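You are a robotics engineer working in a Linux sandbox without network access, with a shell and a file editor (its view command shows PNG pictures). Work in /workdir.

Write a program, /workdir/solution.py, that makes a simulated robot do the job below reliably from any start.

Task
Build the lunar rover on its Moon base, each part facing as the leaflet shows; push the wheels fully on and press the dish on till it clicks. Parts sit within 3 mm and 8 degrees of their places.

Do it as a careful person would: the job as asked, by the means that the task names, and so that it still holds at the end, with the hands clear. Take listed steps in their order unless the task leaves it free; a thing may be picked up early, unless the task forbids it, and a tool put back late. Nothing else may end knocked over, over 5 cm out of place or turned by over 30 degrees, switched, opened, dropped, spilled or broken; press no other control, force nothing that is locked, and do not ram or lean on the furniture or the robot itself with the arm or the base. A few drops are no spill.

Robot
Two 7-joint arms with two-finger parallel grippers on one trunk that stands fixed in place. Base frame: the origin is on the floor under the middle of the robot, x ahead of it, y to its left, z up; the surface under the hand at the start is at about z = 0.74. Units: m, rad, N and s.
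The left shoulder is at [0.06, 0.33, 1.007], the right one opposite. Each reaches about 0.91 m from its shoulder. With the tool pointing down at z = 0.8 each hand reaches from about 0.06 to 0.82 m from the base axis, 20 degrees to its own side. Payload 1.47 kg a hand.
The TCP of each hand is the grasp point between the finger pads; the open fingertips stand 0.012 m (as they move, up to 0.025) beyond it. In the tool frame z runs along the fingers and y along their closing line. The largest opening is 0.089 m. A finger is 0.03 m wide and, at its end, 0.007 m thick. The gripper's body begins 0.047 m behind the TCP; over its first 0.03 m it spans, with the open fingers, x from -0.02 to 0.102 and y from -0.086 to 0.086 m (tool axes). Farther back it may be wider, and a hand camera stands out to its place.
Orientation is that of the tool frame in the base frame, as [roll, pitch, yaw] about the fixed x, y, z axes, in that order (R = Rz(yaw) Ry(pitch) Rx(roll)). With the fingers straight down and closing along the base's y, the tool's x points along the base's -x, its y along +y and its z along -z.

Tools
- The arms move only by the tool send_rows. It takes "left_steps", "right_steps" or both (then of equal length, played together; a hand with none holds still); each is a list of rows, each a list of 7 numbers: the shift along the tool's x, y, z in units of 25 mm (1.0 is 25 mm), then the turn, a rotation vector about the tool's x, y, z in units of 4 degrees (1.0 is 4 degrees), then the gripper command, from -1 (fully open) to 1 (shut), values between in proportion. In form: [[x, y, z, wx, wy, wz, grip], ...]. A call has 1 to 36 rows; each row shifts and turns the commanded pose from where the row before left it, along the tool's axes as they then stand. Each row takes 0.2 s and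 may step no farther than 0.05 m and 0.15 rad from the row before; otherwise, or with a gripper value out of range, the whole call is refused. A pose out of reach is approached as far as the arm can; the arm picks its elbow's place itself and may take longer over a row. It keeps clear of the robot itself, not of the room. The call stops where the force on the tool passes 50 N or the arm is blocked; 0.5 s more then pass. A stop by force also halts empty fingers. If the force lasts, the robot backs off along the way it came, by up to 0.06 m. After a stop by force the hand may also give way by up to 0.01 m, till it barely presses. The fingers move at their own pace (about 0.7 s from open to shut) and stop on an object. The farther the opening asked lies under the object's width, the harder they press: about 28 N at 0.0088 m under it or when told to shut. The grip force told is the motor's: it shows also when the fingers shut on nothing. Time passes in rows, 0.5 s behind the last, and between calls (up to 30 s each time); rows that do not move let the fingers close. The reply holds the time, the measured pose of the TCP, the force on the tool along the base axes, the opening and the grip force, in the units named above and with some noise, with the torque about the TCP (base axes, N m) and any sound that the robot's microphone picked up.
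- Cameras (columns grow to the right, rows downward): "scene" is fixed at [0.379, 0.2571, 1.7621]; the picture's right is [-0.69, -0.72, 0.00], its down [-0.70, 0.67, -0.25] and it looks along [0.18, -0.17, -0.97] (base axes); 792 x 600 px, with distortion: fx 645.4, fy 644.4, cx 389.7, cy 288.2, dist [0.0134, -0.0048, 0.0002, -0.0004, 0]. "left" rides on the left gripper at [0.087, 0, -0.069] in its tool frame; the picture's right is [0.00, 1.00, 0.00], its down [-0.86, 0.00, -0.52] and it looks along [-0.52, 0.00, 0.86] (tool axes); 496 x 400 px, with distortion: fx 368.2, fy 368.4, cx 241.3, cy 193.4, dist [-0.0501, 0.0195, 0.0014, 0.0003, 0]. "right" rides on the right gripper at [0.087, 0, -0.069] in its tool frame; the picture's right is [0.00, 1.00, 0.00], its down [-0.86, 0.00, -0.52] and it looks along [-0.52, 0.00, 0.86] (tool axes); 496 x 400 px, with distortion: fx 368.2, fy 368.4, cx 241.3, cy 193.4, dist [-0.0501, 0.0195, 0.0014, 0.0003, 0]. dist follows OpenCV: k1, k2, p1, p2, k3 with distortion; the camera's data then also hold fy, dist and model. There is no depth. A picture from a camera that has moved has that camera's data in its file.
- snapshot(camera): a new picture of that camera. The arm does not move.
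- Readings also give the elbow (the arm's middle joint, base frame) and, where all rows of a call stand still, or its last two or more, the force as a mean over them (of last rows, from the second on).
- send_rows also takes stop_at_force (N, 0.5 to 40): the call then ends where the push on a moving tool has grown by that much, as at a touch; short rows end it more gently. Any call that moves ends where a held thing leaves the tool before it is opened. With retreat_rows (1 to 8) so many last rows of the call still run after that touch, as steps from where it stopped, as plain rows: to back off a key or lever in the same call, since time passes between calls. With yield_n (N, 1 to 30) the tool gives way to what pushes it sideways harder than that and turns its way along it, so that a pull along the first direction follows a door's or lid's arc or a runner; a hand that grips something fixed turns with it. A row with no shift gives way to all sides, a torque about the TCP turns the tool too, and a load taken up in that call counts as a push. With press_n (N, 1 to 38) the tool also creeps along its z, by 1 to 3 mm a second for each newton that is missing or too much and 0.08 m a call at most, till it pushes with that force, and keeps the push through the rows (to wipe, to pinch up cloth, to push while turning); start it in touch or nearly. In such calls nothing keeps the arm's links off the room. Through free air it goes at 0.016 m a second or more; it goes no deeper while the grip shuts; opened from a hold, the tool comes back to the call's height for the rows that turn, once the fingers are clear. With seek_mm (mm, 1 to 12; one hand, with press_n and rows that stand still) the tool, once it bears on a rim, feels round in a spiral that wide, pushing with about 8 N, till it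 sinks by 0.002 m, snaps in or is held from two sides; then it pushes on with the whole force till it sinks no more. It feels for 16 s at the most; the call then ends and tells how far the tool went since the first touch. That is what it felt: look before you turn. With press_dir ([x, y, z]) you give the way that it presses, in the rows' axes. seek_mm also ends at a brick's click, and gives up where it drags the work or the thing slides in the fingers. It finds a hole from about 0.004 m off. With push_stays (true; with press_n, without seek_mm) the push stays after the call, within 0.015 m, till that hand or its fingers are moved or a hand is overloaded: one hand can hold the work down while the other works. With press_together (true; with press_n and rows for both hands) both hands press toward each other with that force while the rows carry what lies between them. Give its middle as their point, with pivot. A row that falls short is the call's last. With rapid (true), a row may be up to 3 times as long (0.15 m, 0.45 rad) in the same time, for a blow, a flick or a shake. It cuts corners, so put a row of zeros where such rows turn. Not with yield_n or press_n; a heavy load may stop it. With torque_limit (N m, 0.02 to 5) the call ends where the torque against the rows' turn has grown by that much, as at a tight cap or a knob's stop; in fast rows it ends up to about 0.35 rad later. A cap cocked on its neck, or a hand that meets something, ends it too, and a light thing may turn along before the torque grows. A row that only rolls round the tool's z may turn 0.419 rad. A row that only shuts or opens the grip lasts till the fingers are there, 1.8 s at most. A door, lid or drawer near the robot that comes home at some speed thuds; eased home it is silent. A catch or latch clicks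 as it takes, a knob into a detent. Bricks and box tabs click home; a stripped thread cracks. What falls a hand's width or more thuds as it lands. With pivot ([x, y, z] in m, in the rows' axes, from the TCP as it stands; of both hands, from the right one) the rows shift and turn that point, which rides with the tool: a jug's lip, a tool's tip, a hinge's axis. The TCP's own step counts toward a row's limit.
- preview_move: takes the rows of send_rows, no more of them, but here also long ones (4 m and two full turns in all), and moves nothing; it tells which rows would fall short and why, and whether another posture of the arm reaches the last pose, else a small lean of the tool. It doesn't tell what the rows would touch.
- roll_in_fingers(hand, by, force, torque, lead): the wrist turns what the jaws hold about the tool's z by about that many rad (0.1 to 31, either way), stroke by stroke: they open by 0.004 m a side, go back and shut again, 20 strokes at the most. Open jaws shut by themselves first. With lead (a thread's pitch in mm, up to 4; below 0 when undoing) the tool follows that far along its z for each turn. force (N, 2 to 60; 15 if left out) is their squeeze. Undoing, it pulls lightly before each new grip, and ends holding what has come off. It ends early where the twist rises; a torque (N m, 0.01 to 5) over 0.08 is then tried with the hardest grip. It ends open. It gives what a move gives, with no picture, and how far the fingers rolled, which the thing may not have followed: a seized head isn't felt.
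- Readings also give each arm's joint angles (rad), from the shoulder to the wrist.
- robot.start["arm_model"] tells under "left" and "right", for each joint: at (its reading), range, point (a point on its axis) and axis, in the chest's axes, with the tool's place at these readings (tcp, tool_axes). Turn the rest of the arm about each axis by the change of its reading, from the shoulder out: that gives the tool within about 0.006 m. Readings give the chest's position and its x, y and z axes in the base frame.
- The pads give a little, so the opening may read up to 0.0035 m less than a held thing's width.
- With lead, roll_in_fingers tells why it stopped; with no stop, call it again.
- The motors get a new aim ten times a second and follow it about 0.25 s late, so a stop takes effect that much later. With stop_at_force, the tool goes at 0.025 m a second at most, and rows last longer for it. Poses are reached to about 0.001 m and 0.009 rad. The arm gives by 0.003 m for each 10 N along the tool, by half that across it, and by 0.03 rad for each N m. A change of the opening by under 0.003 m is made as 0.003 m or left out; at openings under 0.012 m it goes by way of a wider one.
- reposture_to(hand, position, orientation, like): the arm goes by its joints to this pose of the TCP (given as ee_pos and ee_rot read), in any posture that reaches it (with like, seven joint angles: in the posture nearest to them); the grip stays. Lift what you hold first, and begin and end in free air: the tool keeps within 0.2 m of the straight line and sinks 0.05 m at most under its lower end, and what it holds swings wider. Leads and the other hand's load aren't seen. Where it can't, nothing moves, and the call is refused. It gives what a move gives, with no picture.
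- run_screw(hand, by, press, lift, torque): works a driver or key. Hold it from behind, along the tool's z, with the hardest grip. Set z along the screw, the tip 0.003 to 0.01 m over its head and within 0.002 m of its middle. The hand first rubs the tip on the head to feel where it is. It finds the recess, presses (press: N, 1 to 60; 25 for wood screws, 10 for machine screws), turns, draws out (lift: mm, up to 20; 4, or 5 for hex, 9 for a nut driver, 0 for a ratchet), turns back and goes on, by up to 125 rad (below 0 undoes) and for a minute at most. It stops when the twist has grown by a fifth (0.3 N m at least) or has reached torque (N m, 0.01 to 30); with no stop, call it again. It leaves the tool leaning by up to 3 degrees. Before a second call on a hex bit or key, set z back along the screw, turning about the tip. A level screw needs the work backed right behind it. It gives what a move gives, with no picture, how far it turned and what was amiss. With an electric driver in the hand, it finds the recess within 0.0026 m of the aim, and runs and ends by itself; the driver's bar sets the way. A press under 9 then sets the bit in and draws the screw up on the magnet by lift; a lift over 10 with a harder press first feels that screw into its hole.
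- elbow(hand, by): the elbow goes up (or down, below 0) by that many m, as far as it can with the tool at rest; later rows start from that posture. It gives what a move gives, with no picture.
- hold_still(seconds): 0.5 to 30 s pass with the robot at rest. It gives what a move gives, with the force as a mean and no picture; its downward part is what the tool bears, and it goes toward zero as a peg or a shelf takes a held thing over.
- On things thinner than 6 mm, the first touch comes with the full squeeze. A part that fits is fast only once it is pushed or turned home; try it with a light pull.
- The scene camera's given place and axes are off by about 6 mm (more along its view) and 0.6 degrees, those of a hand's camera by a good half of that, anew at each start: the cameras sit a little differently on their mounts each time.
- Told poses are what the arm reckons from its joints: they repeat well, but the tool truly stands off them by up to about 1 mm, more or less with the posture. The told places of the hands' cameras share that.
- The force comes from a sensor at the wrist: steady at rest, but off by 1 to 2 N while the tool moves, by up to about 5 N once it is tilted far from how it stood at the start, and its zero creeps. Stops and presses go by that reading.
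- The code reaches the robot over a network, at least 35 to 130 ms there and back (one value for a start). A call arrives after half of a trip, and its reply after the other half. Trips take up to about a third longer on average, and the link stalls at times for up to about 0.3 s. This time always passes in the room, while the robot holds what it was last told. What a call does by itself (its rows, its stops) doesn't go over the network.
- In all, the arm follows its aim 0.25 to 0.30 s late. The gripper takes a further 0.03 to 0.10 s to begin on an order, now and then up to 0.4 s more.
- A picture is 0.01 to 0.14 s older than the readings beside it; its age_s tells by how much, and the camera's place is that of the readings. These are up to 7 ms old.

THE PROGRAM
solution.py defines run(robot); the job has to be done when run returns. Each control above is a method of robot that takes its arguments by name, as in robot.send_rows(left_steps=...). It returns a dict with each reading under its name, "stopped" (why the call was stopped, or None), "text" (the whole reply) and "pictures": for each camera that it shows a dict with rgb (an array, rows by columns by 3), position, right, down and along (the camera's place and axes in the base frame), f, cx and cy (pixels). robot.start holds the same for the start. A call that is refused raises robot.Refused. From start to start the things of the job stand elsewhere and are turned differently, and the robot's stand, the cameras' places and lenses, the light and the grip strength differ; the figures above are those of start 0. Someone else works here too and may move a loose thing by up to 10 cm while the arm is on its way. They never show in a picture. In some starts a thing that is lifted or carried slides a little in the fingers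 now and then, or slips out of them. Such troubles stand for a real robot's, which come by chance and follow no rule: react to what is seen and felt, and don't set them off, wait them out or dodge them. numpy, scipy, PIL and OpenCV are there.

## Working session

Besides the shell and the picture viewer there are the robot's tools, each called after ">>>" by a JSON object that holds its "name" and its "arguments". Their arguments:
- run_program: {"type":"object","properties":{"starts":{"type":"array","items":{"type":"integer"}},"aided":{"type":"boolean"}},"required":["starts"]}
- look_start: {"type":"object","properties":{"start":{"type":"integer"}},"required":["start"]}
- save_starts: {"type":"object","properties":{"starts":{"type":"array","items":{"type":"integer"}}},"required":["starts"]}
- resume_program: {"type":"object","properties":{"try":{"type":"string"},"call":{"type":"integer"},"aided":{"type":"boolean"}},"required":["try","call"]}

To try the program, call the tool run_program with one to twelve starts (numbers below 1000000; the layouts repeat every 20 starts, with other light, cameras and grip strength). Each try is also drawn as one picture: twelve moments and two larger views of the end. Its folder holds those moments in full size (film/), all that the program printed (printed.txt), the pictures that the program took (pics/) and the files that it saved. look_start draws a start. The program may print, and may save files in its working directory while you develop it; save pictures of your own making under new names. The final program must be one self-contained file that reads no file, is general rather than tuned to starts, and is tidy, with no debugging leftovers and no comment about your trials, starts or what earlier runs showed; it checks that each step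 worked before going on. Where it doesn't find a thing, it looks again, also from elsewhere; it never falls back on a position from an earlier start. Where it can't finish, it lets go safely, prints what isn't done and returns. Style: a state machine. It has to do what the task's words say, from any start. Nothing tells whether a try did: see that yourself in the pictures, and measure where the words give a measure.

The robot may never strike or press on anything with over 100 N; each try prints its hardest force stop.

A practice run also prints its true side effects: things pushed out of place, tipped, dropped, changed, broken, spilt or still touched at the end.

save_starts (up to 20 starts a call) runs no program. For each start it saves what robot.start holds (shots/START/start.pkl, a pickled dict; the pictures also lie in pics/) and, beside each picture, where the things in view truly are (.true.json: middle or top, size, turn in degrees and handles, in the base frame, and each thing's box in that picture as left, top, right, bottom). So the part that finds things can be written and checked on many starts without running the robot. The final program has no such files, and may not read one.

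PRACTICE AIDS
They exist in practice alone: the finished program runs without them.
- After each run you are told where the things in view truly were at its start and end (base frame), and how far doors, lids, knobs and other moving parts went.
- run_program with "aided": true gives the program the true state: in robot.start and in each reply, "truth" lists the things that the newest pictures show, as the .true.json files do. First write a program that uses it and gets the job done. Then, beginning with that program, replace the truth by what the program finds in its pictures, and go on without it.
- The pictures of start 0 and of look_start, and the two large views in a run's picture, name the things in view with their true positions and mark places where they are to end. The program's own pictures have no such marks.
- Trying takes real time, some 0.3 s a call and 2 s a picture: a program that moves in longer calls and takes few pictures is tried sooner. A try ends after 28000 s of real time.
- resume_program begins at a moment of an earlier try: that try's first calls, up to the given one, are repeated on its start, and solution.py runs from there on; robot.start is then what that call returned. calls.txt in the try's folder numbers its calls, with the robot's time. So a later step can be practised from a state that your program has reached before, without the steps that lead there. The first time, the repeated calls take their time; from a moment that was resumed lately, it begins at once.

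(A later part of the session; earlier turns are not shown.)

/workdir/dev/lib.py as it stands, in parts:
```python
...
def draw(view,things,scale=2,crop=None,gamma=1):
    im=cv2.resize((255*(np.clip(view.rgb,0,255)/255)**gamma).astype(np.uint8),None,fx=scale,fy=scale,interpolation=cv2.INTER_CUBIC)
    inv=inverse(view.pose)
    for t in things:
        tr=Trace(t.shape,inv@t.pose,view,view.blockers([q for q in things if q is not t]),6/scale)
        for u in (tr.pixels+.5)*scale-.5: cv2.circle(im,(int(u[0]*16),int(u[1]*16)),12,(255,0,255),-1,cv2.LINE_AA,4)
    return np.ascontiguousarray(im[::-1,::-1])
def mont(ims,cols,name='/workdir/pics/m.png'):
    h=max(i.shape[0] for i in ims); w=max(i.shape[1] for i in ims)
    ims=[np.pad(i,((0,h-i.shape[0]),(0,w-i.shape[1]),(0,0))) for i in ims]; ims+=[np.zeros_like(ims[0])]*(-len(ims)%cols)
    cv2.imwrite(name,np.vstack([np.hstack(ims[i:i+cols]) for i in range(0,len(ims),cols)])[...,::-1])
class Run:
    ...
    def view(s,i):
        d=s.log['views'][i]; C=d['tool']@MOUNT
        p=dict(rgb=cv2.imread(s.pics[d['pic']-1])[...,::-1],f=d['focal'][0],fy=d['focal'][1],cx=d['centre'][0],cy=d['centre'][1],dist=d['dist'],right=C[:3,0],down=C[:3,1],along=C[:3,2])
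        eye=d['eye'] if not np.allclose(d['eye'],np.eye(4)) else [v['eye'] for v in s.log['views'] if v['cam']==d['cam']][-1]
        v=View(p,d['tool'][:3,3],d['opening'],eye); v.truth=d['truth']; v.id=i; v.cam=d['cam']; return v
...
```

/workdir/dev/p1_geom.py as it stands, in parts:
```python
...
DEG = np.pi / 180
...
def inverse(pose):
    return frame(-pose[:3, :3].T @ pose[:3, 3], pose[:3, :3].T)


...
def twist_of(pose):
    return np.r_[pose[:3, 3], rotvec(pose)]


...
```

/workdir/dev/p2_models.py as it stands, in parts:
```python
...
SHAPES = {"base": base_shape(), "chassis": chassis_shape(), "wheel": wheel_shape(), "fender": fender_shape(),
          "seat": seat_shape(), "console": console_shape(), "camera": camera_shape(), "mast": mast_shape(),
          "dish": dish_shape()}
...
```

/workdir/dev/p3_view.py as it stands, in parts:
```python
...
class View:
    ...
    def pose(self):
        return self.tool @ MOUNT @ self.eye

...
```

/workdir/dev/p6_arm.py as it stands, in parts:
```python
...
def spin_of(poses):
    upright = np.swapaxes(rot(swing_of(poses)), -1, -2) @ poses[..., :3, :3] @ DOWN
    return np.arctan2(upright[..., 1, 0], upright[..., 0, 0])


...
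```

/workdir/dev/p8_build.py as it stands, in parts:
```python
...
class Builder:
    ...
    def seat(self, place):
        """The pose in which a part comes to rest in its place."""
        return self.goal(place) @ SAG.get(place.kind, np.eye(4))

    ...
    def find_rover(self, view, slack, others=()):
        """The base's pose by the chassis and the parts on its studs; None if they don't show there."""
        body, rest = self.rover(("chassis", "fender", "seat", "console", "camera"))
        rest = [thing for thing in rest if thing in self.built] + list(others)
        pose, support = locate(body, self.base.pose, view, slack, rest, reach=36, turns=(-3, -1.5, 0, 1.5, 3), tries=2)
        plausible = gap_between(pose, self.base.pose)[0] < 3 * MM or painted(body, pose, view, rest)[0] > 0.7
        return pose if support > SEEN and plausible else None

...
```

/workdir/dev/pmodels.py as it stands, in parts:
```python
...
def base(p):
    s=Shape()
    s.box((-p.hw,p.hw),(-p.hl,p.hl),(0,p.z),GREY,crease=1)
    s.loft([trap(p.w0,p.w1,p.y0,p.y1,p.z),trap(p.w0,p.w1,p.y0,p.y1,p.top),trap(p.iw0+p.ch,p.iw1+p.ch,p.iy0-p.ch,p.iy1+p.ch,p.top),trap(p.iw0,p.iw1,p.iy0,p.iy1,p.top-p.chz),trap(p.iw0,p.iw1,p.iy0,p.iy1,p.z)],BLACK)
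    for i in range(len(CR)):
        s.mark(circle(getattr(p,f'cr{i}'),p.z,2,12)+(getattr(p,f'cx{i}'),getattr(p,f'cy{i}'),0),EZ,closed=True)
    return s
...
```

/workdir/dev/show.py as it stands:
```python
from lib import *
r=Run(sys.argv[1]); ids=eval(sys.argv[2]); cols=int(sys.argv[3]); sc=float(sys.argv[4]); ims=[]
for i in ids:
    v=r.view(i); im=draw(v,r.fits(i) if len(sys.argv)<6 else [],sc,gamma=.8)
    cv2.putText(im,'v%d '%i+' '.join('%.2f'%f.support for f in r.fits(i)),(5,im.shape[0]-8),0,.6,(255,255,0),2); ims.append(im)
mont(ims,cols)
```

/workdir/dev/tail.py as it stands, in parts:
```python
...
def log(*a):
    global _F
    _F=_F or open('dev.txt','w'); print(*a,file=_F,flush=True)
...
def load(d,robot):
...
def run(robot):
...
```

```bash
cd /workdir/runs
cut -c1-210 017_start202/dev.txt | head -150
```

```text
#0 t0 r0 SURVEY chassis 
   base [502.   70.2 740. ] [ 0.   0.  12.7] chas(510,376,770) whee(445,-190,771) whee(445,-289,771) whee(445,-240,771) whee(445,-140,771) fend(535,-215,758) fend(535,-142,758) fend(630,-215,758) fend(630,-142,
#26 t0 r79 CHOOSE chassis 
#26 t0 r79 APPROACH chassis left [518. 376. 744.] cost 1.1 w85 lean 0/0 roll 177/314
   v8 closer chassis score 0.73 moved [-1.2  2.1  0.1] [0.2 0.  0. ]
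#30 t0 r100 GRASP chassis 
   v9 grasp sup 0.63 moved [-0.3 -0.1  0. ] [-0.2 -0.  -0. ]
#35 t0 r107 CARRY chassis 
#37 t86 r117 ALIGN chassis 
   v10 measure_held sup 0.62 moved [-0. -0. -0.] [-0.1 -0.1  0.1]
   v11 measure_host sup 0.54 moved [0.  0.7 0. ] [ 0. -0.  0.]
   v11 measure_host sup 0.63 moved [1.  0.4 0. ] [ 0.1 -0.1  0. ]
   v12 measure_held sup 0.62 moved [-0.  -0.1 -0. ] [-0.  -0.1  0.1]
   v13 measure_host sup 0.51 moved [-0.1  0.3 -0. ] [ 0.  -0.   0.1]
   v13 measure_host sup 0.64 moved [ 0.1  0.6 -0. ] [ 0.1 -0.1 -0. ]
#50 t103 r143 INSERT chassis 
   #52 t109 l 1  [0.5042, 0.0647, 0.7865] F [0.0, -0.3, -1.2] o 0.0848  
   #53 t110 l 1  [0.504, 0.0649, 0.7861] F [-0.4, -1.9, 1.0] o 0.0848  
#53 t110 r149 RELEASE chassis off [-0.2 -0.2  0.8] [ 0.  -0.  -0.3]
   v14 release sup 0.72 moved [-0.   0.3  0.6] [ 0.3 -0.  -0.1]
   judge chassis short 0.6 aside 0.2 turn 0.3 sup 0.72 True
#58 t0 r153 CHOOSE chassis 
#58 t0 r157 APPROACH wheel left [ 445. -140.  771.] cost 3.5 w53 lean 0/0 roll 322/222
   v15 closer wheel score 0.66 moved [-0.   0.1  0. ] [-0.  -0.  -0.1]
#62 t0 r166 GRASP wheel 
   v16 grasp sup 0.70 moved [-0.   0.1 -0. ] [ 0.3 -0.  -0.1]
#67 t0 r173 CARRY wheel 
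#68 t140 r178 ALIGN wheel 
   v17 measure_held sup 0.73 moved [-0.1  0.   0.3] [ 0.1  0.4 -0. ]
   v17 find_rover sup 0.78 moved [ 0.6 -0.1  0. ] [ 0.  -0.  -0.2]
   v18 measure_held sup 0.65 moved [-0.1  0.   0.3] [-0.   0.5 -0. ]
   v18 find_rover sup 0.68 moved [-0.3 -0.2  0.4] [ 0.2 -0.   0. ]
#75 t153 r196 INSERT wheel 
   #77 t159 l 1  [0.4249, 0.1225, 0.7943] F [-1.1, 0.0, 1.1] o 0.0528  
   #78 t160 l 1  [0.425, 0.1226, 0.7944] F [-2.8, -1.2, 1.1] o 0.0528  
#78 t160 r205 RELEASE wheel off [-0.  -0.1 -0.5] [ 0.  -0.2  0. ]
   v19 find_rover sup 0.82 moved [0.1 0.  0.1] [ 0.1  0.  -0.5]
   v19 release sup 0.78 moved [-0.1 -0.1  0.2] [-0.6 -1.1 -0. ]
   judge wheel short 0.1 aside 0.2 turn 1.1 sup 0.78 True
#83 t0 r209 CHOOSE wheel 
#83 t0 r211 APPROACH wheel left [ 445. -190.  771.] cost 3.5 w53 lean 0/0 roll 143/32
   v20 closer wheel score 0.73 moved [-1.3  0.3  0.1] [ 0.   0.1 -0.2]
#86 t0 r216 GRASP wheel 
   v21 grasp sup 0.73 moved [ 0.   0.4 -0.1] [-0.3 -0.   0.3]
#93 t0 r226 CARRY wheel 
#94 t187 r230 ALIGN wheel 
   v22 measure_held sup 0.79 moved [-0.3 -0.   0.4] [0.  0.4 0. ]
   v22 find_rover sup 0.82 moved [-1.  -0.3  0.1] [ 0.1 -0.   0.1]
   v23 measure_held sup 0.70 moved [-0.2 -0.   0.4] [-0.   0.6  0. ]
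   v23 find_rover sup 0.66 moved [-0.1  0.2  0.5] [ 0.2  0.1 -0. ]
#103 t201 r251 INSERT wheel 
   #105 t207 l 1  [0.5517, 0.1501, 0.7969] F [0.5, -0.3, 0.3] o 0.0528  
   #106 t208 l 1  [0.5512, 0.1499, 0.7974] F [2.1, 1.3, 1.0] o 0.0528  
   #107 t209 l 1  [0.551, 0.15, 0.7977] F [2.8, 1.5, 0.5] o 0.0528  
#107 t209 r265 RELEASE wheel off [-1.3 -0.   1.3] [ 0.1 -0.3  0. ]
   v24 find_rover sup 0.81 moved [ 0.  -0.5  0.2] [0.1 0.1 1.1]
   v24 release sup 0.84 moved [ 0.2 -0.3  0.3] [-0.2  1.2  0.1]
   judge wheel short 0.2 aside 0.4 turn 1.2 sup 0.84 True
#112 t0 r270 CHOOSE wheel 
#112 t0 r272 APPROACH wheel right [ 445. -240.  771.] cost 3.6 w53 lean 0/0 roll 102/21
   v25 closer wheel score 0.75 moved [-0.2 -0.   0.1] [ 0.  0. -0.]
#116 t0 r281 GRASP wheel 
   v26 grasp sup 0.72 moved [-0.1  1.  -0. ] [ 0.1 -0.   0.1]
#121 t0 r288 CARRY wheel 
#122 t238 r294 ALIGN wheel 
   v27 measure_held sup 0.79 moved [-0.2  0.   0.3] [-0.4  0.2  0. ]
   v27 find_rover sup 0.79 moved [ 0.4  0.2 -0. ] [0.1 0.1 0. ]
   v28 measure_held sup 0.69 moved [-0.1  0.   0.3] [-0.4  0.3 -0. ]
   v28 find_rover sup 0.67 moved [ 0.1 -0.2  0.1] [0.  0.1 0.1]
#130 t251 r313 INSERT wheel 
   #132 t258 r 1  [0.5829, 0.0182, 0.7944] F [0.1, 0.0, 0.3] o 0.0528  
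   #133 t259 r 1  [0.5819, 0.018, 0.7949] F [1.6, 1.4, 0.3] o 0.0528  
   #134 t259 r 1  [0.5818, 0.018, 0.7948] F [2.7, 0.7, 1.9] o 0.0528  
   #135 t260 r 1  [0.5816, 0.0178, 0.7955] F [4.6, 2.4, 0.5] o 0.0528  
#135 t260 r330 RELEASE wheel off [1.8 0.6 1.3] [-0.4  0.2  0.2]
   v29 find_rover sup 0.71 moved [0.1 0.3 0.2] [-0.2  0.1 -1.3]
   v29 release sup 0.85 moved [-0.   0.1  0.4] [0.2 1.1 0.2]
   judge wheel short -0.0 aside 0.4 turn 1.2 sup 0.85 True
#140 t0 r335 CHOOSE wheel 
#140 t0 r336 APPROACH wheel right [ 445. -289.  771.] cost 3.5 w53 lean 0/0 roll 278/207
   v30 closer wheel score 0.80 moved [-0.4 -0.1  0. ] [ 0.  -0.   0.8]
#144 t0 r345 GRASP wheel 
   v31 grasp sup 0.73 moved [-0.  -0.1 -0.2] [-0.1  0.  -0.1]
#149 t0 r352 CARRY wheel 
#150 t290 r357 ALIGN wheel 
   v32 measure_held sup 0.77 moved [-0.2  0.   0.2] [-0.3  0.2 -0. ]
   v32 find_rover sup 0.82 moved [ 0.3  0.5 -0.1] [ 0.1 -0.1  0.2]
   v33 measure_held sup 0.68 moved [-0.1  0.   0.2] [-0.3  0.3 -0. ]
   v33 find_rover sup 0.71 moved [-0. -0.  0.] [-0.1 -0.2  0.1]
#159 t304 r379 INSERT wheel 
   #160 t306 r 26 {'stop_at_force': 2.5} [0.4363, -0.0138, 0.7975] F [-0.2, -0.2, 0.5] o 0.0528 stopped in row 9 (right hand): force 
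   #161 t307 r 1  [0.4364, -0.0135, 0.7975] F [-0.5, -1.6, 1.0] o 0.0528  
   #162 t308 r 1  [0.4375, -0.0133, 0.7976] F [-0.2, -0.1, 0.2] o 0.0528  
   #163 t309 r 1  [0.4387, -0.0137, 0.7976] F [-0.2, 0.0, 0.1] o 0.0528  
   #164 t310 r 1  [0.4403, -0.0126, 0.7976] F [-0.2, -0.5, 0.6] o 0.0528  
   #165 t310 r 1  [0.4423, -0.0125, 0.7976] F [0.1, -0.1, -0.1] o 0.0528  
   #166 t311 r 1  [0.4451, -0.012, 0.7977] F [0.1, 0.3, 0.5] o 0.0528  
   #167 t312 r 1  [0.4463, -0.0115, 0.7975] F [0.0, -0.2, 0.2] o 0.0528  
   #168 t313 r 1  [0.4486, -0.0109, 0.7975] F [-0.4, -0.4, 0.5] o 0.0528  
   #169 t314 r 1  [0.4503, -0.0111, 0.7976] F [0.1, 0.1, 0.3] o 0.0528  
   #170 t314 r 1  [0.4506, -0.0104, 0.7974] F [-0.1, -0.4, 0.3] o 0.0528  
   #171 t315 r 1  [0.4515, -0.0106, 0.7985] F [-0.4, -0.1, -0.3] o 0.0528  
   #172 t316 r 1  [0.4526, -0.0104, 0.7983] F [-0.2, -0.1, 0.2] o 0.0528  
   #173 t317 r 1  [0.4536, -0.0106, 0.798] F [-0.1, -0.1, 0.0] o 0.0528  
   #174 t317 r 1  [0.4538, -0.0096, 0.798] F [-0.2, 0.0, -0.2] o 0.0528  
   #175 t318 r 1  [0.4546, -0.0099, 0.7979] F [-0.1, 0.0, 0.0] o 0.0528  
   #176 t319 r 1  [0.4548, -0.0099, 0.7976] F [-3.6, -2.0, 3.1] o 0.0528  
#176 t319 r406 RELEASE wheel off [-1.   0.1  0.4] [-0.1 -0.1  0.1]
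   v34 find_rover sup 0.77 moved [0.2 0.5 0.1] [-0.1 -0.1  0.7]
   v34 release sup 0.70 moved [-0.4 -0.   0.3] [-0.3  0.3 -0.1]
   judge wheel short 0.4 aside 0.3 turn 0.3 sup 0.70 True
#181 t0 r412 CHOOSE wheel 
#181 t0 r412 APPROACH fender left [ 535. -130.  744.] cost 5.9 w40 lean 0/0 roll 45/322
   #182 t330 r 21  [0.2834, -0.4903, 1.015] F [-0.2, 0.0, 0.0] o 0.0888 stopped in row 20 (right hand): the arm was blocked (forearm on something outside) {'the right forearm leant on something, up to 16 N': ''
!! SETBACK the hand didn't get there
#182 t330 r416 SURVEY fender 
   #183 t334 l 19  [0.4285, 0.169, 1.0582] F [0.4, -0.1, 0.0] o 0.0888  {'the right forearm leant on something, up to 13 N': ''}
   #186 t338 l 9  [0.548, 0.1663, 1.0369] F [0.4, -0.4, 0.1] o 0.0888  {'the right forearm leant on something, up to 12 N': ''}
   #189 t342 l 12  [0.5767, 0.3884, 1.0417] F [0.6, -0.4, 0.0] o 0.0888  {'the right forearm leant on something, up to 15 N': ''}
   #192 t346 l 10  [0.4327, 0.4617, 1.0584] F [0.4, -0.3, 0.1] o 0.0888  {'the right forearm leant on something, up to 13 N': ''}
   #195 t350 l 14  [0.2799, 0.4995, 1.0192] F [0.6, -0.4, 0.4] o 0.0888  {'the right forearm leant on something, up to 10 N': ''}
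   #196 t354 r 20  [0.428, -0.1015, 1.0573] F [-0.7, 0.0, 0.9] o 0.0888  {'the right forearm leant on something, up to 9 N': ''}
   base [502.1  70.2 740. ] [ 0.   0.  12.9] fend(535,-216,758) fend(535,-142,758) fend(630,-216,758) fend(630,-142,758) seat(503,264,767) seat(568,266,767) dish(545,-291,760) came(631,269,763) cons(442,264,765
#207 t0 r474 CHOOSE fender 
#207 t0 r475 APPROACH fender left [ 535. -130.  744.] cost 5.9 w40 lean 0/0 roll 45/322
   v43 closer fender score 0.81 moved [ 0.7 -1.  -0. ] [-0.   0.   0.1]
#211 t0 r498 GRASP fender 
   v44 grasp sup 0.74 moved [0.5 0.2 0.1] [-0.   0.  -0.3]
#217 t0 r507 CARRY fender 
#219 t425 r521 ALIGN fender 
   v45 measure_held sup 0.82 moved [ 0.2  0.  -0.3] [0.1 0.1 0.1]
   v45 find_rover sup 0.79 moved [ 1.1  0.2 -0.1] [ 0.1  0.1 -0.1]
   v46 measure_held sup 0.80 moved [ 0.3  0.1 -0.4] [0.2 0.2 0.2]
   v46 find_rover sup 0.79 moved [ 0.3 -0.2  0.1] [0. 0. 0.]
#226 t433 r534 INSERT fender 
#227 t437 r541 RELEASE fender off [-0.   0.6  0.5] [0.  0.2 0. ]
   v47 find_rover sup 0.80 moved [-0.2  0.4  0.1] [ 0.1 -0.   0.1]
   v47 release sup 0.76 moved [-0.5  0.3  0.9] [-0.1 -0.6 -0.1]
   judge fender short 1.1 aside 0.6 turn 3.9 sup 0.76 True
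#232 t0 r546 CHOOSE fender 
#232 t0 r547 APPROACH fender right [ 630. -130.  744.] cost 6.4 w40 lean 0/0 roll 18/302
   v48 closer fender score 0.85 moved [ 0.2 -0.1 -0. ] [ 0.  -0.  -0.1]
#236 t0 r556 GRASP fender 
   v49 grasp sup 0.82 moved [-0.1  0.   0. ] [-0.  -0.  -0.3]
#243 t0 r564 CARRY fender 
   SHORT right [87.8 -9.   1.2] [ -0.3   0.1 -73.5] [ 3.065 -1.269 -1.616  1.286 -1.274  1.618  1.269] roached as far as the arm can: row 27 (row 27: joint 1 at its end (1 is at the shoulder); short by 0.01 m a
right joints allow a turn about the tool's z of: [1.745, -4.189]
chest position: [0.0, 0.0, 1.0071]
chest axes: [[1.0, 0.0, 0.0], [0.0, 1.0, 0.0], [0.0, 0.0, 1.0]]
stops so far: 1
```

```bash
cd /workdir/dev; cat > t_j.py <<'P'
from lib import *
for n in sys.argv[1:]:
    r=Run(n); print(n)
    for cam in ('left','right'):
        last=None
        for i,v in enumerate(r.log['views']):
            if v['cam']==cam and (last is None or np.abs(v['joints']-last)[:3].max()>0.45):
                last=v['joints']; print('  ',cam[0],i,(v['tool'][:3,3]*1e3).round(),'spin %.0f'%(spin_of(v['tool'])/DEG),v['joints'].round(2))
P
python3 t_j.py 017_start202 | head -50; grep -h -n "leant\|SHORT\|blocked" ../runs/017*/dev.txt | cut -c1-260 | grep -v "forearm leant" | head -20; grep -c leant ../runs/017*/dev.txt
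```

```text
017_start202
   l 0 [ 452.  119. 1058.] spin -4 [ 0.64  0.27 -0.28  1.43  0.21  1.89 -2.84]
   l 8 [512. 375. 828.] spin -178 [-0.    0.16 -0.1   2.28  0.03  0.7  -0.08]
   l 10 [502.  65. 839.] spin -77 [ 0.55  0.32 -0.01  2.02  0.01  0.81  2.33]
   l 21 [ 444. -179.  782.] spin 90 [ 0.65  0.83  0.38  1.43 -0.34  0.95 -0.45]
   l 22 [576. 156. 870.] spin 12 [-0.2   0.4   0.59  1.88 -0.29  0.93 -2.4 ]
   l 43 [ 536. -142.  845.] spin 0 [ 0.34  0.98  0.79  1.15 -0.67  1.26 -2.05]
   l 45 [472.  -6. 878.] spin -77 [ 0.62  0.3   0.07  1.92 -0.03  0.93  2.5 ]
   l 63 [580. 266. 851.] spin -88 [ 0.62  0.37 -0.54  1.98  0.25  0.86  1.56]
   l 65 [515. 110. 892.] spin 13 [ 0.42  0.2   0.03  2.02 -0.    0.92 -2.46]
   l 95 [419.  13. 967.] spin 35 [ 1.01  0.01 -0.21  2.04 -0.21  1.07 -1.63]
   r 4 [ 451.  -48. 1059.] spin 12 [ 1.05  0.52 -0.78  1.18  0.43  2.02 -2.98]
   r 11 [613. -75. 992.] spin 127 [ 0.46  0.55 -0.18  1.22  0.32  1.46  1.18]
   r 25 [ 445. -252.  829.] spin -90 [ 0.81 -0.02 -0.61  2.5  -0.02  0.66 -1.35]
   r 27 [605.  24. 866.] spin 13 [ 0.74  0.73 -0.24  1.31  0.18  1.13 -2.9 ]
   r 30 [ 446. -278.  844.] spin 90 [ 1.86  0.38 -1.72  2.48  0.54  0.8   1.31]
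   r 31 [ 445. -279.  782.] spin 90 [ 1.44  0.37 -1.25  2.51  0.64  0.61  1.23]
   r 39 [ 428. -102. 1057.] spin 6 [ 2.54 -0.92 -1.38  1.53 -0.58  1.96 -2.1 ]
   r 42 [ 431. -354. 1058.] spin -30 [ 1.72 -1.01 -1.17  1.78 -0.57  1.96 -1.98]
   r 48 [ 630. -142.  841.] spin -0 [ 2.58 -1.16 -1.77  1.55 -1.15  1.4  -2.23]
   r 50 [534. 146. 882.] spin 103 [-1.79 -1.14  1.92  1.06  1.02  1.49  1.73]
   r 58 [ 536. -216.  850.] spin -179 [-1.72 -0.69  1.81  2.08  0.81  1.03 -0.33]
   r 83 [ 634. -297.  841.] spin -150 [-0.15  0.5   0.24  1.76 -0.15  0.9  -0.36]
   r 94 [502. -38. 912.] spin 59 [-1.44 -0.84  1.69  1.82  0.87  1.32  2.12]
   r 96 [408. 111. 967.] spin -23 [ 0.28  0.38  0.82  1.69 -0.5   1.21 -1.5 ]
   r 110 [410. 111. 968.] spin -23 [-1.3  -0.48  2.08  1.7   0.26  1.14 -2.  ]
   r 116 [411. 111. 966.] spin -23 [ 0.08  0.52  1.11  1.67 -0.69  1.29 -1.39]
146:   SHORT right [87.8 -9.   1.2] [ -0.3   0.1 -73.5] [ 3.065 -1.269 -1.616  1.286 -1.274  1.618  1.269] roached as far as the arm can: row 27 (row 27: joint 1 at its end (1 is at the shoulder); short by 0.01 m and 0.122 rad)
151:   SHORT right [ -0.1  -0.2 129.9] [ 0.5 -0.  -0. ] [ 3.06  -1.258 -1.607  1.286 -1.265  1.62   1.265] approached as far as the arm can: row 1 (row 1: joint 1 at its end (1 is at the shoulder); short by 0.027 m and 0.0 rad)
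210:   SHORT right [ 0.9 -6.4 -2.5] [ 1.  -0.2  0.8] [ 2.793 -0.501 -2.33   2.211  0.182  0.45   1.656] finger_force: 28.1
217:   SHORT right [-1.7  5.6  3.2] [-1.   0.2 -0.7] [ 2.59  -0.337 -2.176  2.217  0.272  0.658  1.571] 
282:   SHORT right [ 1.1 -5.3 -3.3] [ 0.9 -0.2  0.9] [ 1.063  0.424 -0.649  2.161  1.091  0.775  1.098] .161, 1.091, 0.775, 1.098]
292:   SHORT right [-0.7  4.8  2.9] [-0.9  0.4 -1. ] [ 1.094  0.244 -0.738  2.201  0.848  0.845  1.211] 38, 2.201, 0.848, 0.845, 1.211]
../runs/017_start202/dev.txt:12
../runs/017_start205/dev.txt:0
../runs/017_start213/dev.txt:1
../runs/017_start219/dev.txt:0
```

View /workdir/runs/017_start202/film.png

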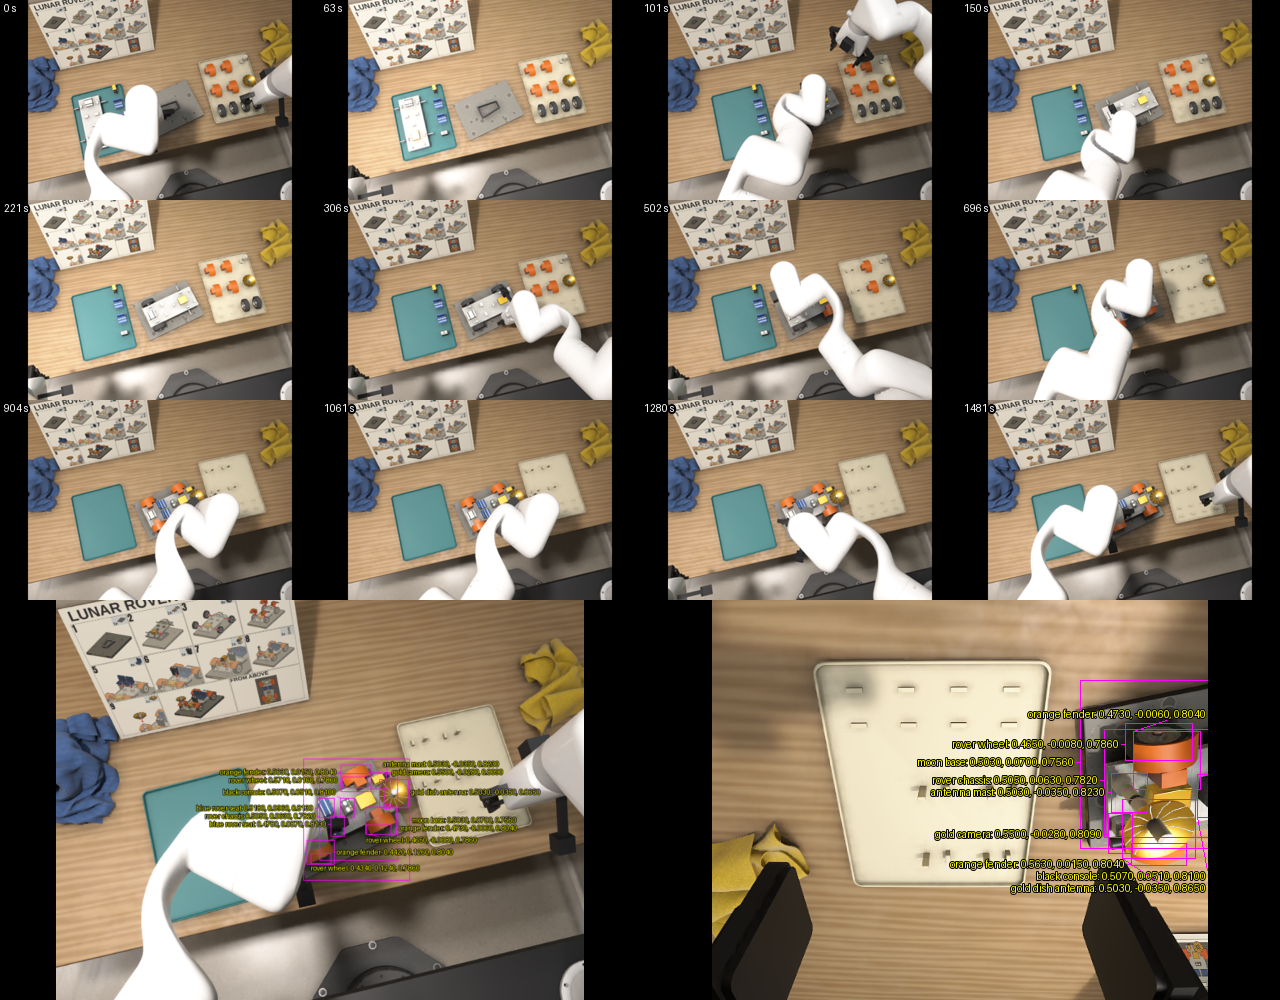

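```bash
cd /workdir/runs; sed -n 180,184p 017_start202/calls.txt | cut -c1-300; grep -h "leant" 017_start213/dev.txt | cut -c1-250; echo; grep -n "INSPECT" 017_start202/dev.txt | head -2; awk '/PRESS/{f=1} f' 017_start202/dev.txt | cut -c1-170 | grep -v "^   #" | head -85
```

```text
180 324.4 s hold_still
181 324.5 s snapshot
182 329.9 s send_rows
183 334.2 s send_rows
184 335.3 s hold_still
   #495 t1060 r 30  [0.2863, -0.4797, 1.0136] F [0.1, -0.5, 0.9] o 0.0883 stopped in row 28 (right hand): the arm was blocked {'the right forearm leant on something, up to 50 N': '', 'hardest press of base, trunk or arm so far': '50 N'}

348:#513 t898 r1390 INSPECT dish 
380:#520 t0 r1760 INSPECT wheel 
#483 t0 r1049 PRESS dish 
   v93 find_rover sup 0.56 moved [-0.2 -1.6 -0.3] [ 0.   0.1 -0.6]
   v94 find_rover sup 0.61 moved [ 1.1  2.2 -0.5] [-0.3 -0.1  0.4]
   push [[-0.1, 0.2, 2.1], [0.0, 0.0, 2.6]] [np.float64(832.7), np.float64(907.3)]  
   push [[-1.1, 0.6, 4.7], [-0.3, 0.0, 4.3]] [np.float64(832.7), np.float64(907.3)]  
   push [[-1.1, 0.5, 4.4], [-0.5, -0.2, 5.9]] [np.float64(832.7), np.float64(907.2)]  
   push [[-2.0, 1.0, 6.5], [-0.5, -0.2, 5.9]] [np.float64(832.7), np.float64(907.2)]  
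   push [[-1.9, 1.0, 6.6], [-0.7, -0.2, 7.6]] [np.float64(832.7), np.float64(907.3)]  
   push [[0.0, 0.4, 5.4], [-0.8, 0.1, 8.9]] [np.float64(832.7), np.float64(907.2)]  
   push [[-0.7, 0.9, 7.5], [-0.8, 0.2, 8.9]] [np.float64(832.7), np.float64(907.2)]  
   push [[-1.7, 1.1, 9.6], [-0.9, -0.8, 10.6]] [np.float64(832.6), np.float64(907.2)]  
   push [[-1.7, 1.2, 9.4], [-1.1, -0.8, 12.3]] [np.float64(832.6), np.float64(907.2)]  
   push [[-1.8, 1.2, 9.6], [-1.1, -0.8, 12.2]] [np.float64(832.6), np.float64(907.2)]  
   push [[-2.5, 1.7, 11.5], [-1.5, -0.1, 13.5]] [np.float64(832.6), np.float64(907.0)]  
   push [[-2.6, 1.6, 11.3], [-1.6, -0.3, 13.3]] [np.float64(832.6), np.float64(906.9)]  
   push [[-2.5, 1.6, 11.4], [-1.4, -0.2, 14.4]] [np.float64(832.6), np.float64(906.1)] snap 
   push [[0.0, -0.9, 5.7], [-0.7, -0.6, 9.2]] [np.float64(832.7), np.float64(906.1)]  
   push [[-0.1, 0.1, 0.0], [0.1, -0.2, 0.0]] [np.float64(854.6), np.float64(926.0)]  
#513 t898 r1390 INSPECT dish 
   v95 find_rover sup 0.69 moved [ 1.6  0.3 -6.2] [0.1 1.3 0.2]
   v96 find_rover sup 0.69 moved [ 2.4 -4.1 -5.2] [ 0.2  1.3 -0.1]
   v[95, 96] inplace wheel sup 0.54 shown 0.56 moved [-8.7 -1.8 -3.5] [ 1.2 -0.2 -0.4]
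   judge wheel short 8.7 aside 4.0 turn 0.4 sup 0.54 False
   v[95, 96] inplace wheel sup 0.52 shown 0.61 moved [-8.5 -1.7 -2.6] [-0.3 -0.1 -1.4]
   judge wheel short 8.5 aside 3.2 turn 1.4 sup 0.52 False
   v[95, 96] inplace wheel sup 0.49 shown 0.11 moved [-6.7  5.9  0.6] [ 0.   2.9 -2.8]
   v[95, 96] inplace wheel sup 0.53 shown 0.20 moved [-9.5  6.7 -0.6] [-0.5  0.3  1.6]
   judge wheel short -9.5 aside 6.8 turn 1.7 sup 0.53 False
   v[95, 96] inplace fender sup 0.57 shown 1.00 moved [ 9.2  1.9 -2. ] [ 0.6 -3.1 -1.1]
   judge fender short -1.9 aside 8.2 turn 1.9 sup 0.57 False
   v[95, 96] inplace fender sup 0.48 shown 1.00 moved [ 8.1 -5.7 -2.8] [-0.3 -1.2  0.3]
   judge fender short -3.1 aside 9.2 turn 3.4 sup 0.48 False
   v[95, 96] inplace fender sup 0.41 shown 0.95 moved [-8.7  4.  -2.2] [-1.1 -0.8  1. ]
   judge fender short -1.4 aside 10.0 turn 4.0 sup 0.41 False
   v[95, 96] inplace fender sup 0.53 shown 0.96 moved [-8.7  5.7 -2.5] [ 0.1 -0.6  0.5]
   judge fender short -1.7 aside 10.6 turn 4.0 sup 0.53 False
   v[95, 96] inplace seat sup 0.60 shown 1.00 moved [-11.   -2.5   1.6] [0.3 0.6 0.6]
   judge seat short 1.6 aside 10.9 turn 0.9 sup 0.60 False
   v[95, 96] inplace seat sup 0.60 shown 1.00 moved [-11.9  -2.2   2. ] [-0.3  0.5 -0.1]
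   judge seat short 2.0 aside 11.7 turn 0.6 sup 0.60 False
   v[95, 96] inplace console sup 0.58 shown 1.00 moved [-10.9  -1.7   0.2] [-0.7  0.9  0.9]
   judge console short 0.2 aside 10.5 turn 1.4 sup 0.58 False
   v[95, 96] inplace camera sup 0.61 shown 0.97 moved [-11.1   7.4   1.3] [ 0.3 -0.3  0.3]
   judge camera short 1.3 aside 13.1 turn 0.6 sup 0.61 False
   v[95, 96] inplace mast sup 0.42 shown 0.79 moved [-8.9 -2.  -2.3] [-0.5  1.   2.4]
   judge mast short -2.3 aside 8.4 turn 1.1 sup 0.42 False
   v[95, 96] inplace dish sup 0.62 shown 1.00 moved [-2.6  0.3  3.5] [ 0.2 -1.5  2.4]
   judge dish short 3.5 aside 3.1 turn 1.6 sup 0.62 False
#520 t0 r1408 CHOOSE dish 
!! SETBACK no way to bring it
#520 t0 r1760 INSPECT wheel 
   v97 find_rover sup 0.64 moved [-1.7 -2.4 -2.8] [0.9 2.1 0.3]
   v98 find_rover sup 0.64 moved [ 1.3 -5.3 -4. ] [-0.6  1.4 -0.4]
   v[97, 98] inplace wheel sup 0.41 shown 0.34 moved [-5.7  1.6  1.4] [-0.1  2.8 -0.5]
   judge wheel short 5.7 aside 2.1 turn 2.9 sup 0.41 False
   v[97, 98] inplace wheel sup 0.49 shown 0.51 moved [-6.7  0.3 -5. ] [ 2.3 -1.2 -1.8]
   judge wheel short 6.7 aside 5.1 turn 2.1 sup 0.49 False
   v[97, 98] inplace wheel sup 0.41 shown 0.13 moved [ 0.1 -0.3  0.1] [-0.1  0.5  0.9]
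   v[97, 98] inplace wheel sup 0.38 shown 0.17 moved [ 0.1  0.7 -2. ] [0.1 1.  3.6]
   v[97, 98] inplace fender sup 0.62 shown 1.00 moved [ 5.5 -2.1 -5.1] [ 1.4  1.5 -0.1]
   judge fender short -5.9 aside 5.9 turn 6.1 sup 0.62 False
   v[97, 98] inplace fender sup 0.61 shown 1.00 moved [ 4.2 -3.4 -7.2] [0.7 1.4 0.3]
   judge fender short -7.8 aside 5.2 turn 5.9 sup 0.61 False
   v[97, 98] inplace fender sup 0.49 shown 0.95 moved [-5.2  2.7 -4.8] [-1.4 -0.8 -0. ]
   judge fender short -4.2 aside 6.4 turn 4.0 sup 0.49 False
   v[97, 98] inplace fender sup 0.55 shown 0.96 moved [-8.1  6.  -2.6] [ 1.2 -1.2  0.4]
   judge fender short -1.7 aside 10.2 turn 3.5 sup 0.55 False
   v[97, 98] inplace seat sup 0.61 shown 0.98 moved [-9.4  0.7 -0.8] [0.3 0.4 1. ]
   judge seat short -0.8 aside 9.2 turn 1.1 sup 0.61 False
   v[97, 98] inplace seat sup 0.61 shown 1.00 moved [-10.2   1.1  -0.2] [-0.3  0.7  0.6]
   judge seat short -0.2 aside 9.9 turn 1.0 sup 0.61 False
   v[97, 98] inplace console sup 0.60 shown 1.00 moved [-8.3  1.8 -2.1] [-1.1 -0.8  0.6]
   judge console short -2.1 aside 8.8 turn 1.5 sup 0.60 False
   v[97, 98] inplace camera sup 0.59 shown 0.98 moved [-10.3   8.8   0.4] [ 0.8 -2.   0.8]
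   judge camera short 0.3 aside 13.7 turn 2.3 sup 0.59 False
   v[97, 98] inplace mast sup 0.58 shown 0.81 moved [-6.1  1.7 -3.4] [-1.2 -1.7  1.8]
   judge mast short -3.4 aside 7.5 turn 2.1 sup 0.58 False
   v[97, 98] inplace dish sup 0.66 shown 1.00 moved [-0.1 -0.2  1.6] [-0.2 -0.   1.3]
   judge dish short 1.6 aside 0.2 turn 0.2 sup 0.66 True
#528 t0 r1794 CHOOSE wheel 
!! SETBACK no way to bring it
#528 t0 r2066 INSPECT wheel 
   v99 find_rover sup 0.62 moved [-1.4  1.5 -3.4] [1.  2.1 0.4]
   v100 find_rover sup 0.64 moved [ 1.3 -5.2 -4.1] [-0.6  1.4 -0.4]
   v[99, 100] inplace wheel sup 0.39 shown 0.50 moved [-6.   4.1  2.1] [ 2.7  6.7 -4.3]
```

```bash
cd /workdir/dev; python3 - <<'P'
import cv2,numpy as np,glob
ims=[cv2.resize(cv2.imread(f'/workdir/shots/{s}/pics/000_scene.png') if glob.glob(f'/workdir/shots/{s}/pics/000_scene.png') else cv2.imread(sorted(glob.glob(f'/workdir/shots/{s}/pics/*scene.png'))[0]),(330,250),interpolation=cv2.INTER_AREA) for s in range(20)]
cv2.imwrite('/workdir/pics/m.png',np.vstack([np.hstack(ims[i:i+5]) for i in range(0,20,5)]))
P
```

```text
(no output)
```

View /workdir/pics/m.png

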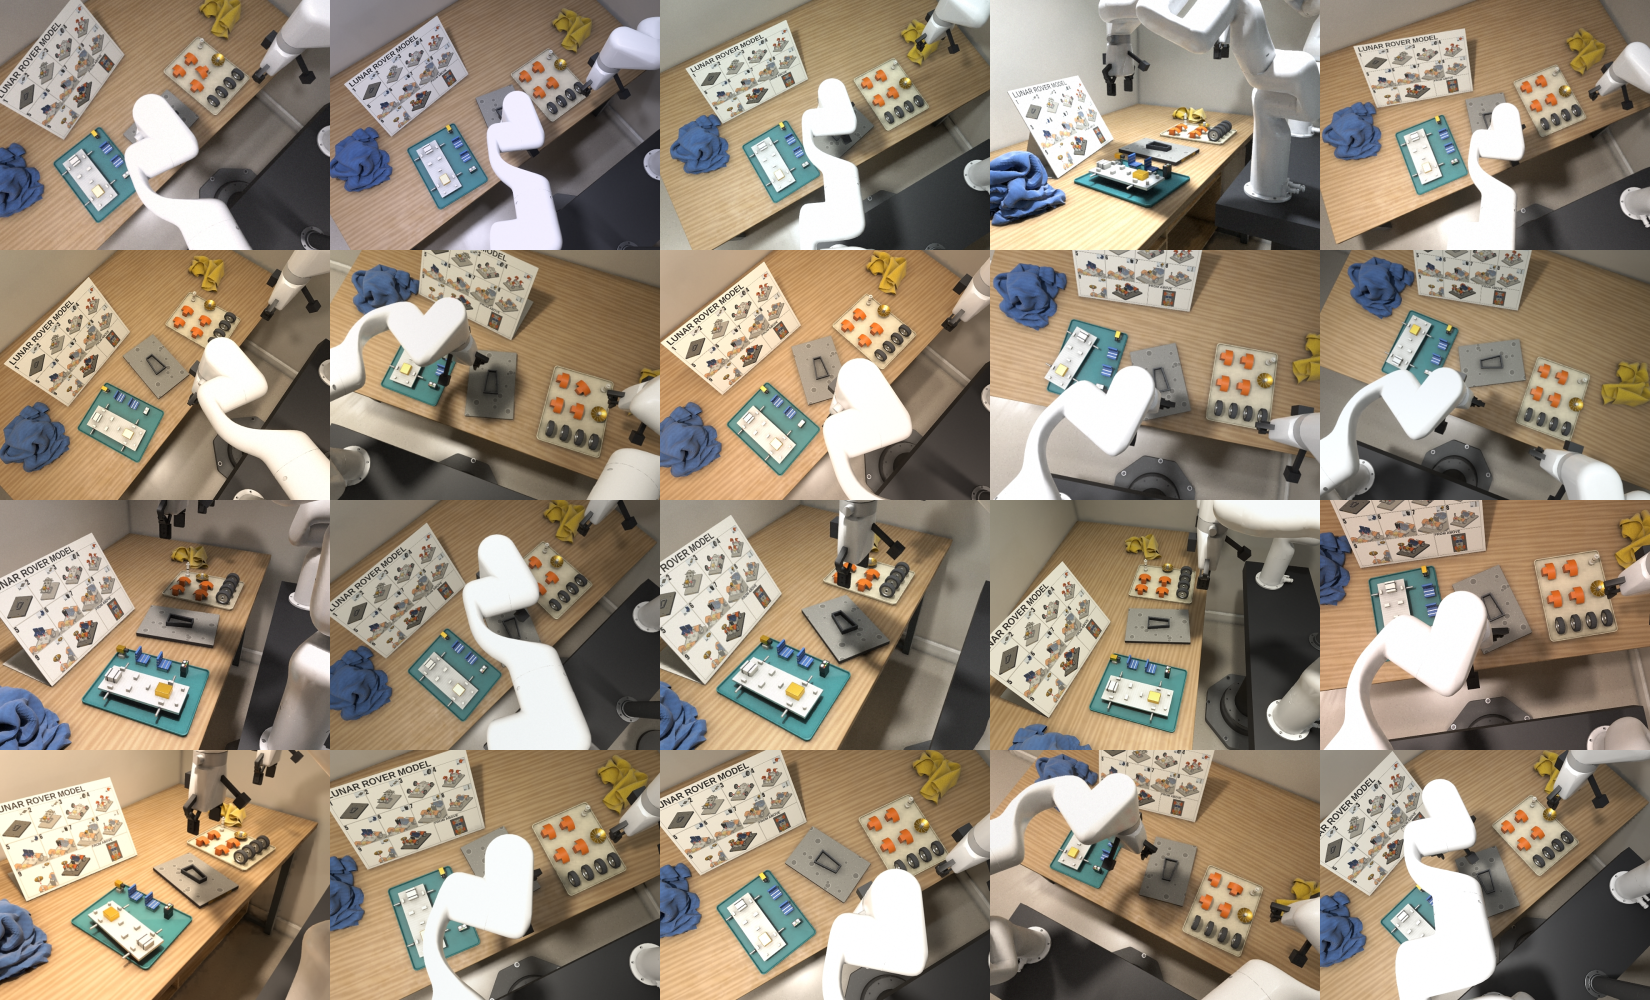

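```bash
cd /workdir/dev; python3 show.py 017_start202 "[95,96]" 2 1.6; awk '/SETBACK/&&!f{f=1;for(i=8;i>0;i--)print a[(NR-i)%9]} {a[NR%9]=$0} f' ../runs/017_start213/dev.txt | cut -c1-250 | head -48
```

```text
   judge fender short 0.5 aside 1.3 turn 0.5 sup 0.73 True
#232 t0 r511 CHOOSE fender 
#232 t0 r511 APPROACH fender right [ 532. -202.  744.] cost 6.1 w40 lean 0/0 roll 194/31
   v45 closer fender score 0.67 moved [ 0.   4.  -0.1] [0.  0.  0.5]
#235 t0 r515 GRASP fender 
   v46 grasp sup 0.67 moved [-1.2  0.1 -0.1] [-0.  -0.1  0.1]
#241 t0 r524 CARRY fender 
   #242 t440 r 30  [0.5743, 0.0509, 0.8848] F [0.1, 0.3, 0.3] o 0.0 stopped in row 24 (right hand): the held thing left the tool 
!! SETBACK the way was cut short
#242 t440 r532 PUT_ASIDE fender 
#242 t440 r532 SURVEY fender 
   base [518.3  39.3 740. ] [  0.    0.  -81.3] fend(625,-215,758) fend(505,-32,773)! seat(572,238,767) seat(507,243,767) dish(533,-312,760) came(636,233,763) cons(447,250,765) mast(636,-291,777)
#268 t0 r588 CHOOSE fender 
#268 t0 r589 APPROACH fender right [ 625. -202.  744.] cost 6.1 w40 lean 0/0 roll 192/31
   v55 closer fender score 0.65 moved [ 0.   4.9 -0.1] [ 0.  -0.   0.6]
#271 t0 r608 GRASP fender 
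   v56 grasp sup 0.66 moved [ 0.5  0.3 -0.1] [-0.  -0.1  0.2]
#277 t0 r616 CARRY fender 
#278 t529 r625 ALIGN fender 
   v57 measure_held sup 0.75 moved [-0.7 -0.   0.7] [0.  0.  0.1]
   v57 find_rover sup 0.58 moved [ 0.3  0.  -0.1] [-0.1 -0.1  0.2]
   v58 measure_held sup 0.77 moved [-0.4 -0.1  0.3] [0.1 0.7 0.1]
   v58 find_rover sup 0.54 moved [-0.2  0.6 -0. ] [-0.1 -0.1 -0.1]
#285 t538 r637 INSERT fender 
   #287 t542 r 1  [0.5791, 0.0951, 0.8356] F [0.1, 0.0, 0.4] o 0.0405  
   #288 t543 r 1  [0.5794, 0.0952, 0.8354] F [-1.7, 0.4, 2.3] o 0.0405  
#288 t543 r645 RELEASE fender off [ 0.1 -0.4  0.5] [ 0.2 -0.3 -0.2]
   v59 find_rover sup 0.60 moved [ 0.2 -0.6 -0. ] [-0.1 -0.1  0.1]
   v59 release sup 0.71 moved [-1.  -0.6 -0.2] [ 0.2 -1.7 -0.6]
   judge fender short 0.3 aside 1.6 turn 2.9 sup 0.71 True
#293 t0 r649 CHOOSE fender 
#293 t0 r650 APPROACH fender right [516. -23. 761.] cost 12.7 w40 lean 26/10 roll 284/211
   v60 closer fender score 0.42 moved [-3.4 -3.6 -2.6] [ 0.   0.1 -0.1]
#297 t0 r657 GRASP fender 
   v61 grasp sup 0.33 moved [ 3.5 -0.5 -0.1] [-0.  -0.  -4.3]
!! SETBACK the grip failed
#304 t570 r669 SURVEY fender 
   base [517.8  38.9 740. ] [  0.    0.  -81.3] fend(495,-31,769)! seat(508,242,767) seat(572,238,767) dish(533,-312,760) came(636,233,763) cons(447,250,765) mast(636,-292,777)
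#330 t0 r727 CHOOSE fender 
!! SETBACK no way to bring it
#330 t0 r737 SURVEY fender 
   base [517.8  39.2 740. ] [  0.    0.  -81.6] fend(493,-34,773)! seat(572,238,767) seat(507,243,767) dish(533,-312,760) came(636,233,763) cons(447,250,765) mast(636,-292,777)
#356 t0 r813 CHOOSE fender 
#356 t0 r814 APPROACH fender right [504. -23. 761.] cost 12.5 w40 lean 26/10 roll 279/212
   v78 closer fender score 0.45 moved [-4.3 -3.3 -2.4] [ 0.   2.5 -3.4]
#360 t0 r838 GRASP fender 
   #362 t725 r 15 {'stop_at_force': 4} [0.5006, -0.0561, 0.8003] F [0.3, -0.4, 2.3] o 0.0508 stopped in row 15 (right hand): force 
!! SETBACK the fingers met something
```

View /workdir/pics/m.png

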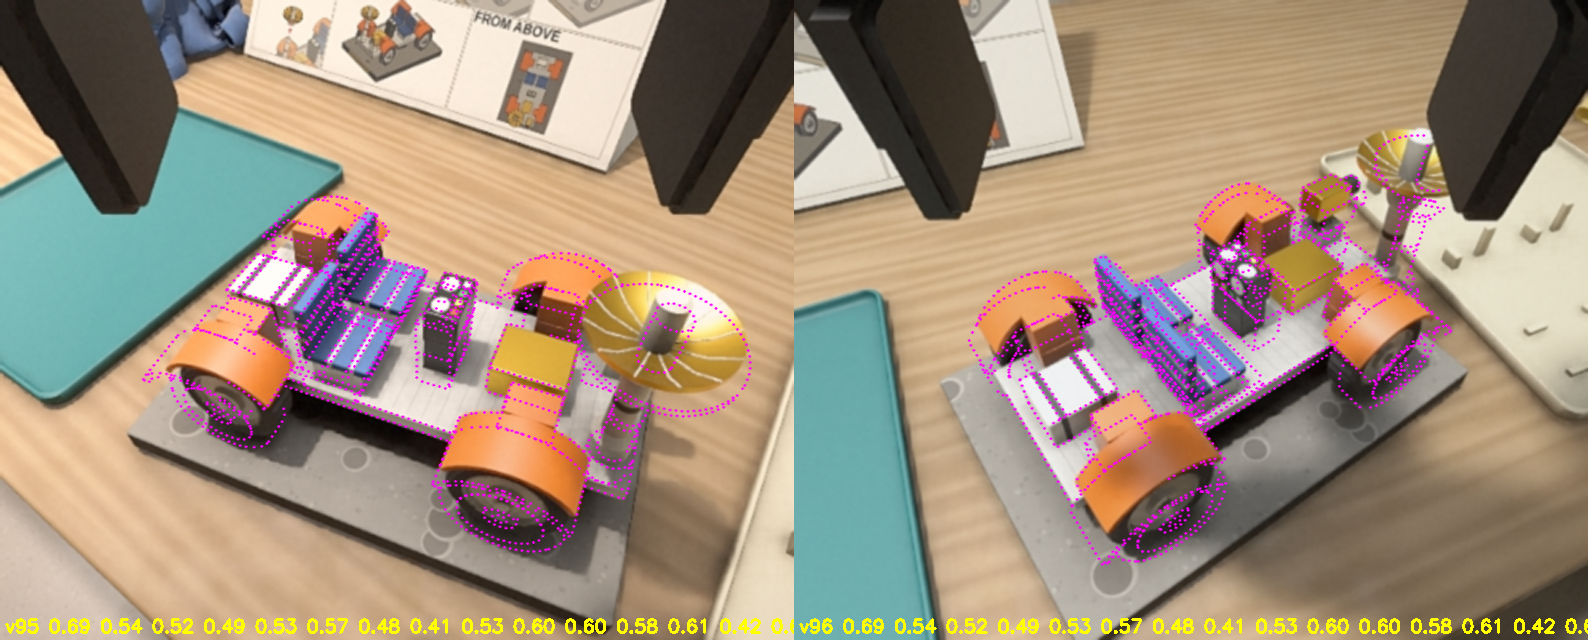

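```bash
cd /workdir/dev; cat >> lib.py <<'P'
def checkpoint(run,call=None,name=None,k=0):
    ck=pickle.load(open(run.dir+'/ck.pkl','rb'))
    if call is None: call=[c for c,(n,_) in ck.items() if n==name][k]
    memo={}
    def dec(e):
        if e[0]=='ref': return memo[e[1]]
        if e[0]=='shape': return SHAPES[e[1]]
        if e[0] in('robot','noshape'): return None
        if e[0]=='obj':
            o=memo[e[1]]=object.__new__(globals()[e[2]]); o.__dict__.update({k:dec(v) for k,v in e[3].items()}); return o
        if e[0]=='list': return [dec(v) for v in e[1]]
        if e[0]=='dict': return {k:dec(v) for k,v in e[1].items()}
        return e[1]
    return dec(pickle.loads(ck[call][1]))
def tw(T): t=twist_of(T); return '%s %s'%((t[:3]*1e3).round(1),(t[3:]/DEG).round(1))
P
cat > t_i.py <<'P'
from lib import *
r=Run('017_start202'); b=checkpoint(r,513)
print('base',tw(b.base.pose))
for p in b.places: print(p.kind,p.done,tw(inverse(b.seat(p))@p.part.pose))
print([tw(a.eye) for a in b.arms])
ims=[]
for i in (95,96):
    v=r.view(i); ims.append(draw(v,b.built,1.6,gamma=.8)); pose=b.find_rover(v,(4,4,1,1,1,3)); print(tw(inverse(b.base.pose)@pose))
    v.tool=b.base.pose@inverse(pose)@v.tool; ims.append(draw(v,b.built,1.6,gamma=.8))
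mont(ims,2)
P
python3 t_i.py
```

```text
base [503.6  71.4 740. ] [ 0.   0.  12.9]
chassis True [ 0.  0. -0.] [ 0.  0. -0.]
wheel True [-0.  0.  0.] [ 0.  0. -0.]
wheel True [-0.  0.  0.] [ 0.  0. -0.]
wheel True [ 0. -0. -0.] [ 0.  0. -0.]
wheel True [-0. -0.  0.] [ 0.  0. -0.]
fender True [ 0. -0.  0.] [ 0.  0. -0.]
fender True [ 0. -0.  0.] [ 0.  0. -0.]
fender True [-0.  0. -0.] [ 0. -0. -0.]
fender True [-0.  0. -0.] [ 0. -0. -0.]
seat True [-0.  0. -0.] [ 0.  0. -0.]
seat True [-0.  0. -0.] [ 0.  0. -0.]
console True [-0.  0. -0.] [ 0.  0. -0.]
camera True [-0.  0.  0.] [ 0.  0. -0.]
mast True [ 0.1 -0.1  0. ] [ 0.3 -0.  -0.1]
dish True [0. 0. 0.] [ 0.  0. -0.]
['[-0.8  0.2  5.8] [-0.1  0.1 -0. ]', '[ 2.2  0.4 -0.4] [ 0.  -0.  -0.1]']
[ 1.6  0.3 -6.2] [0.1 1.3 0.2]
[ 2.4 -4.1 -5.2] [ 0.2  1.3 -0.1]
```

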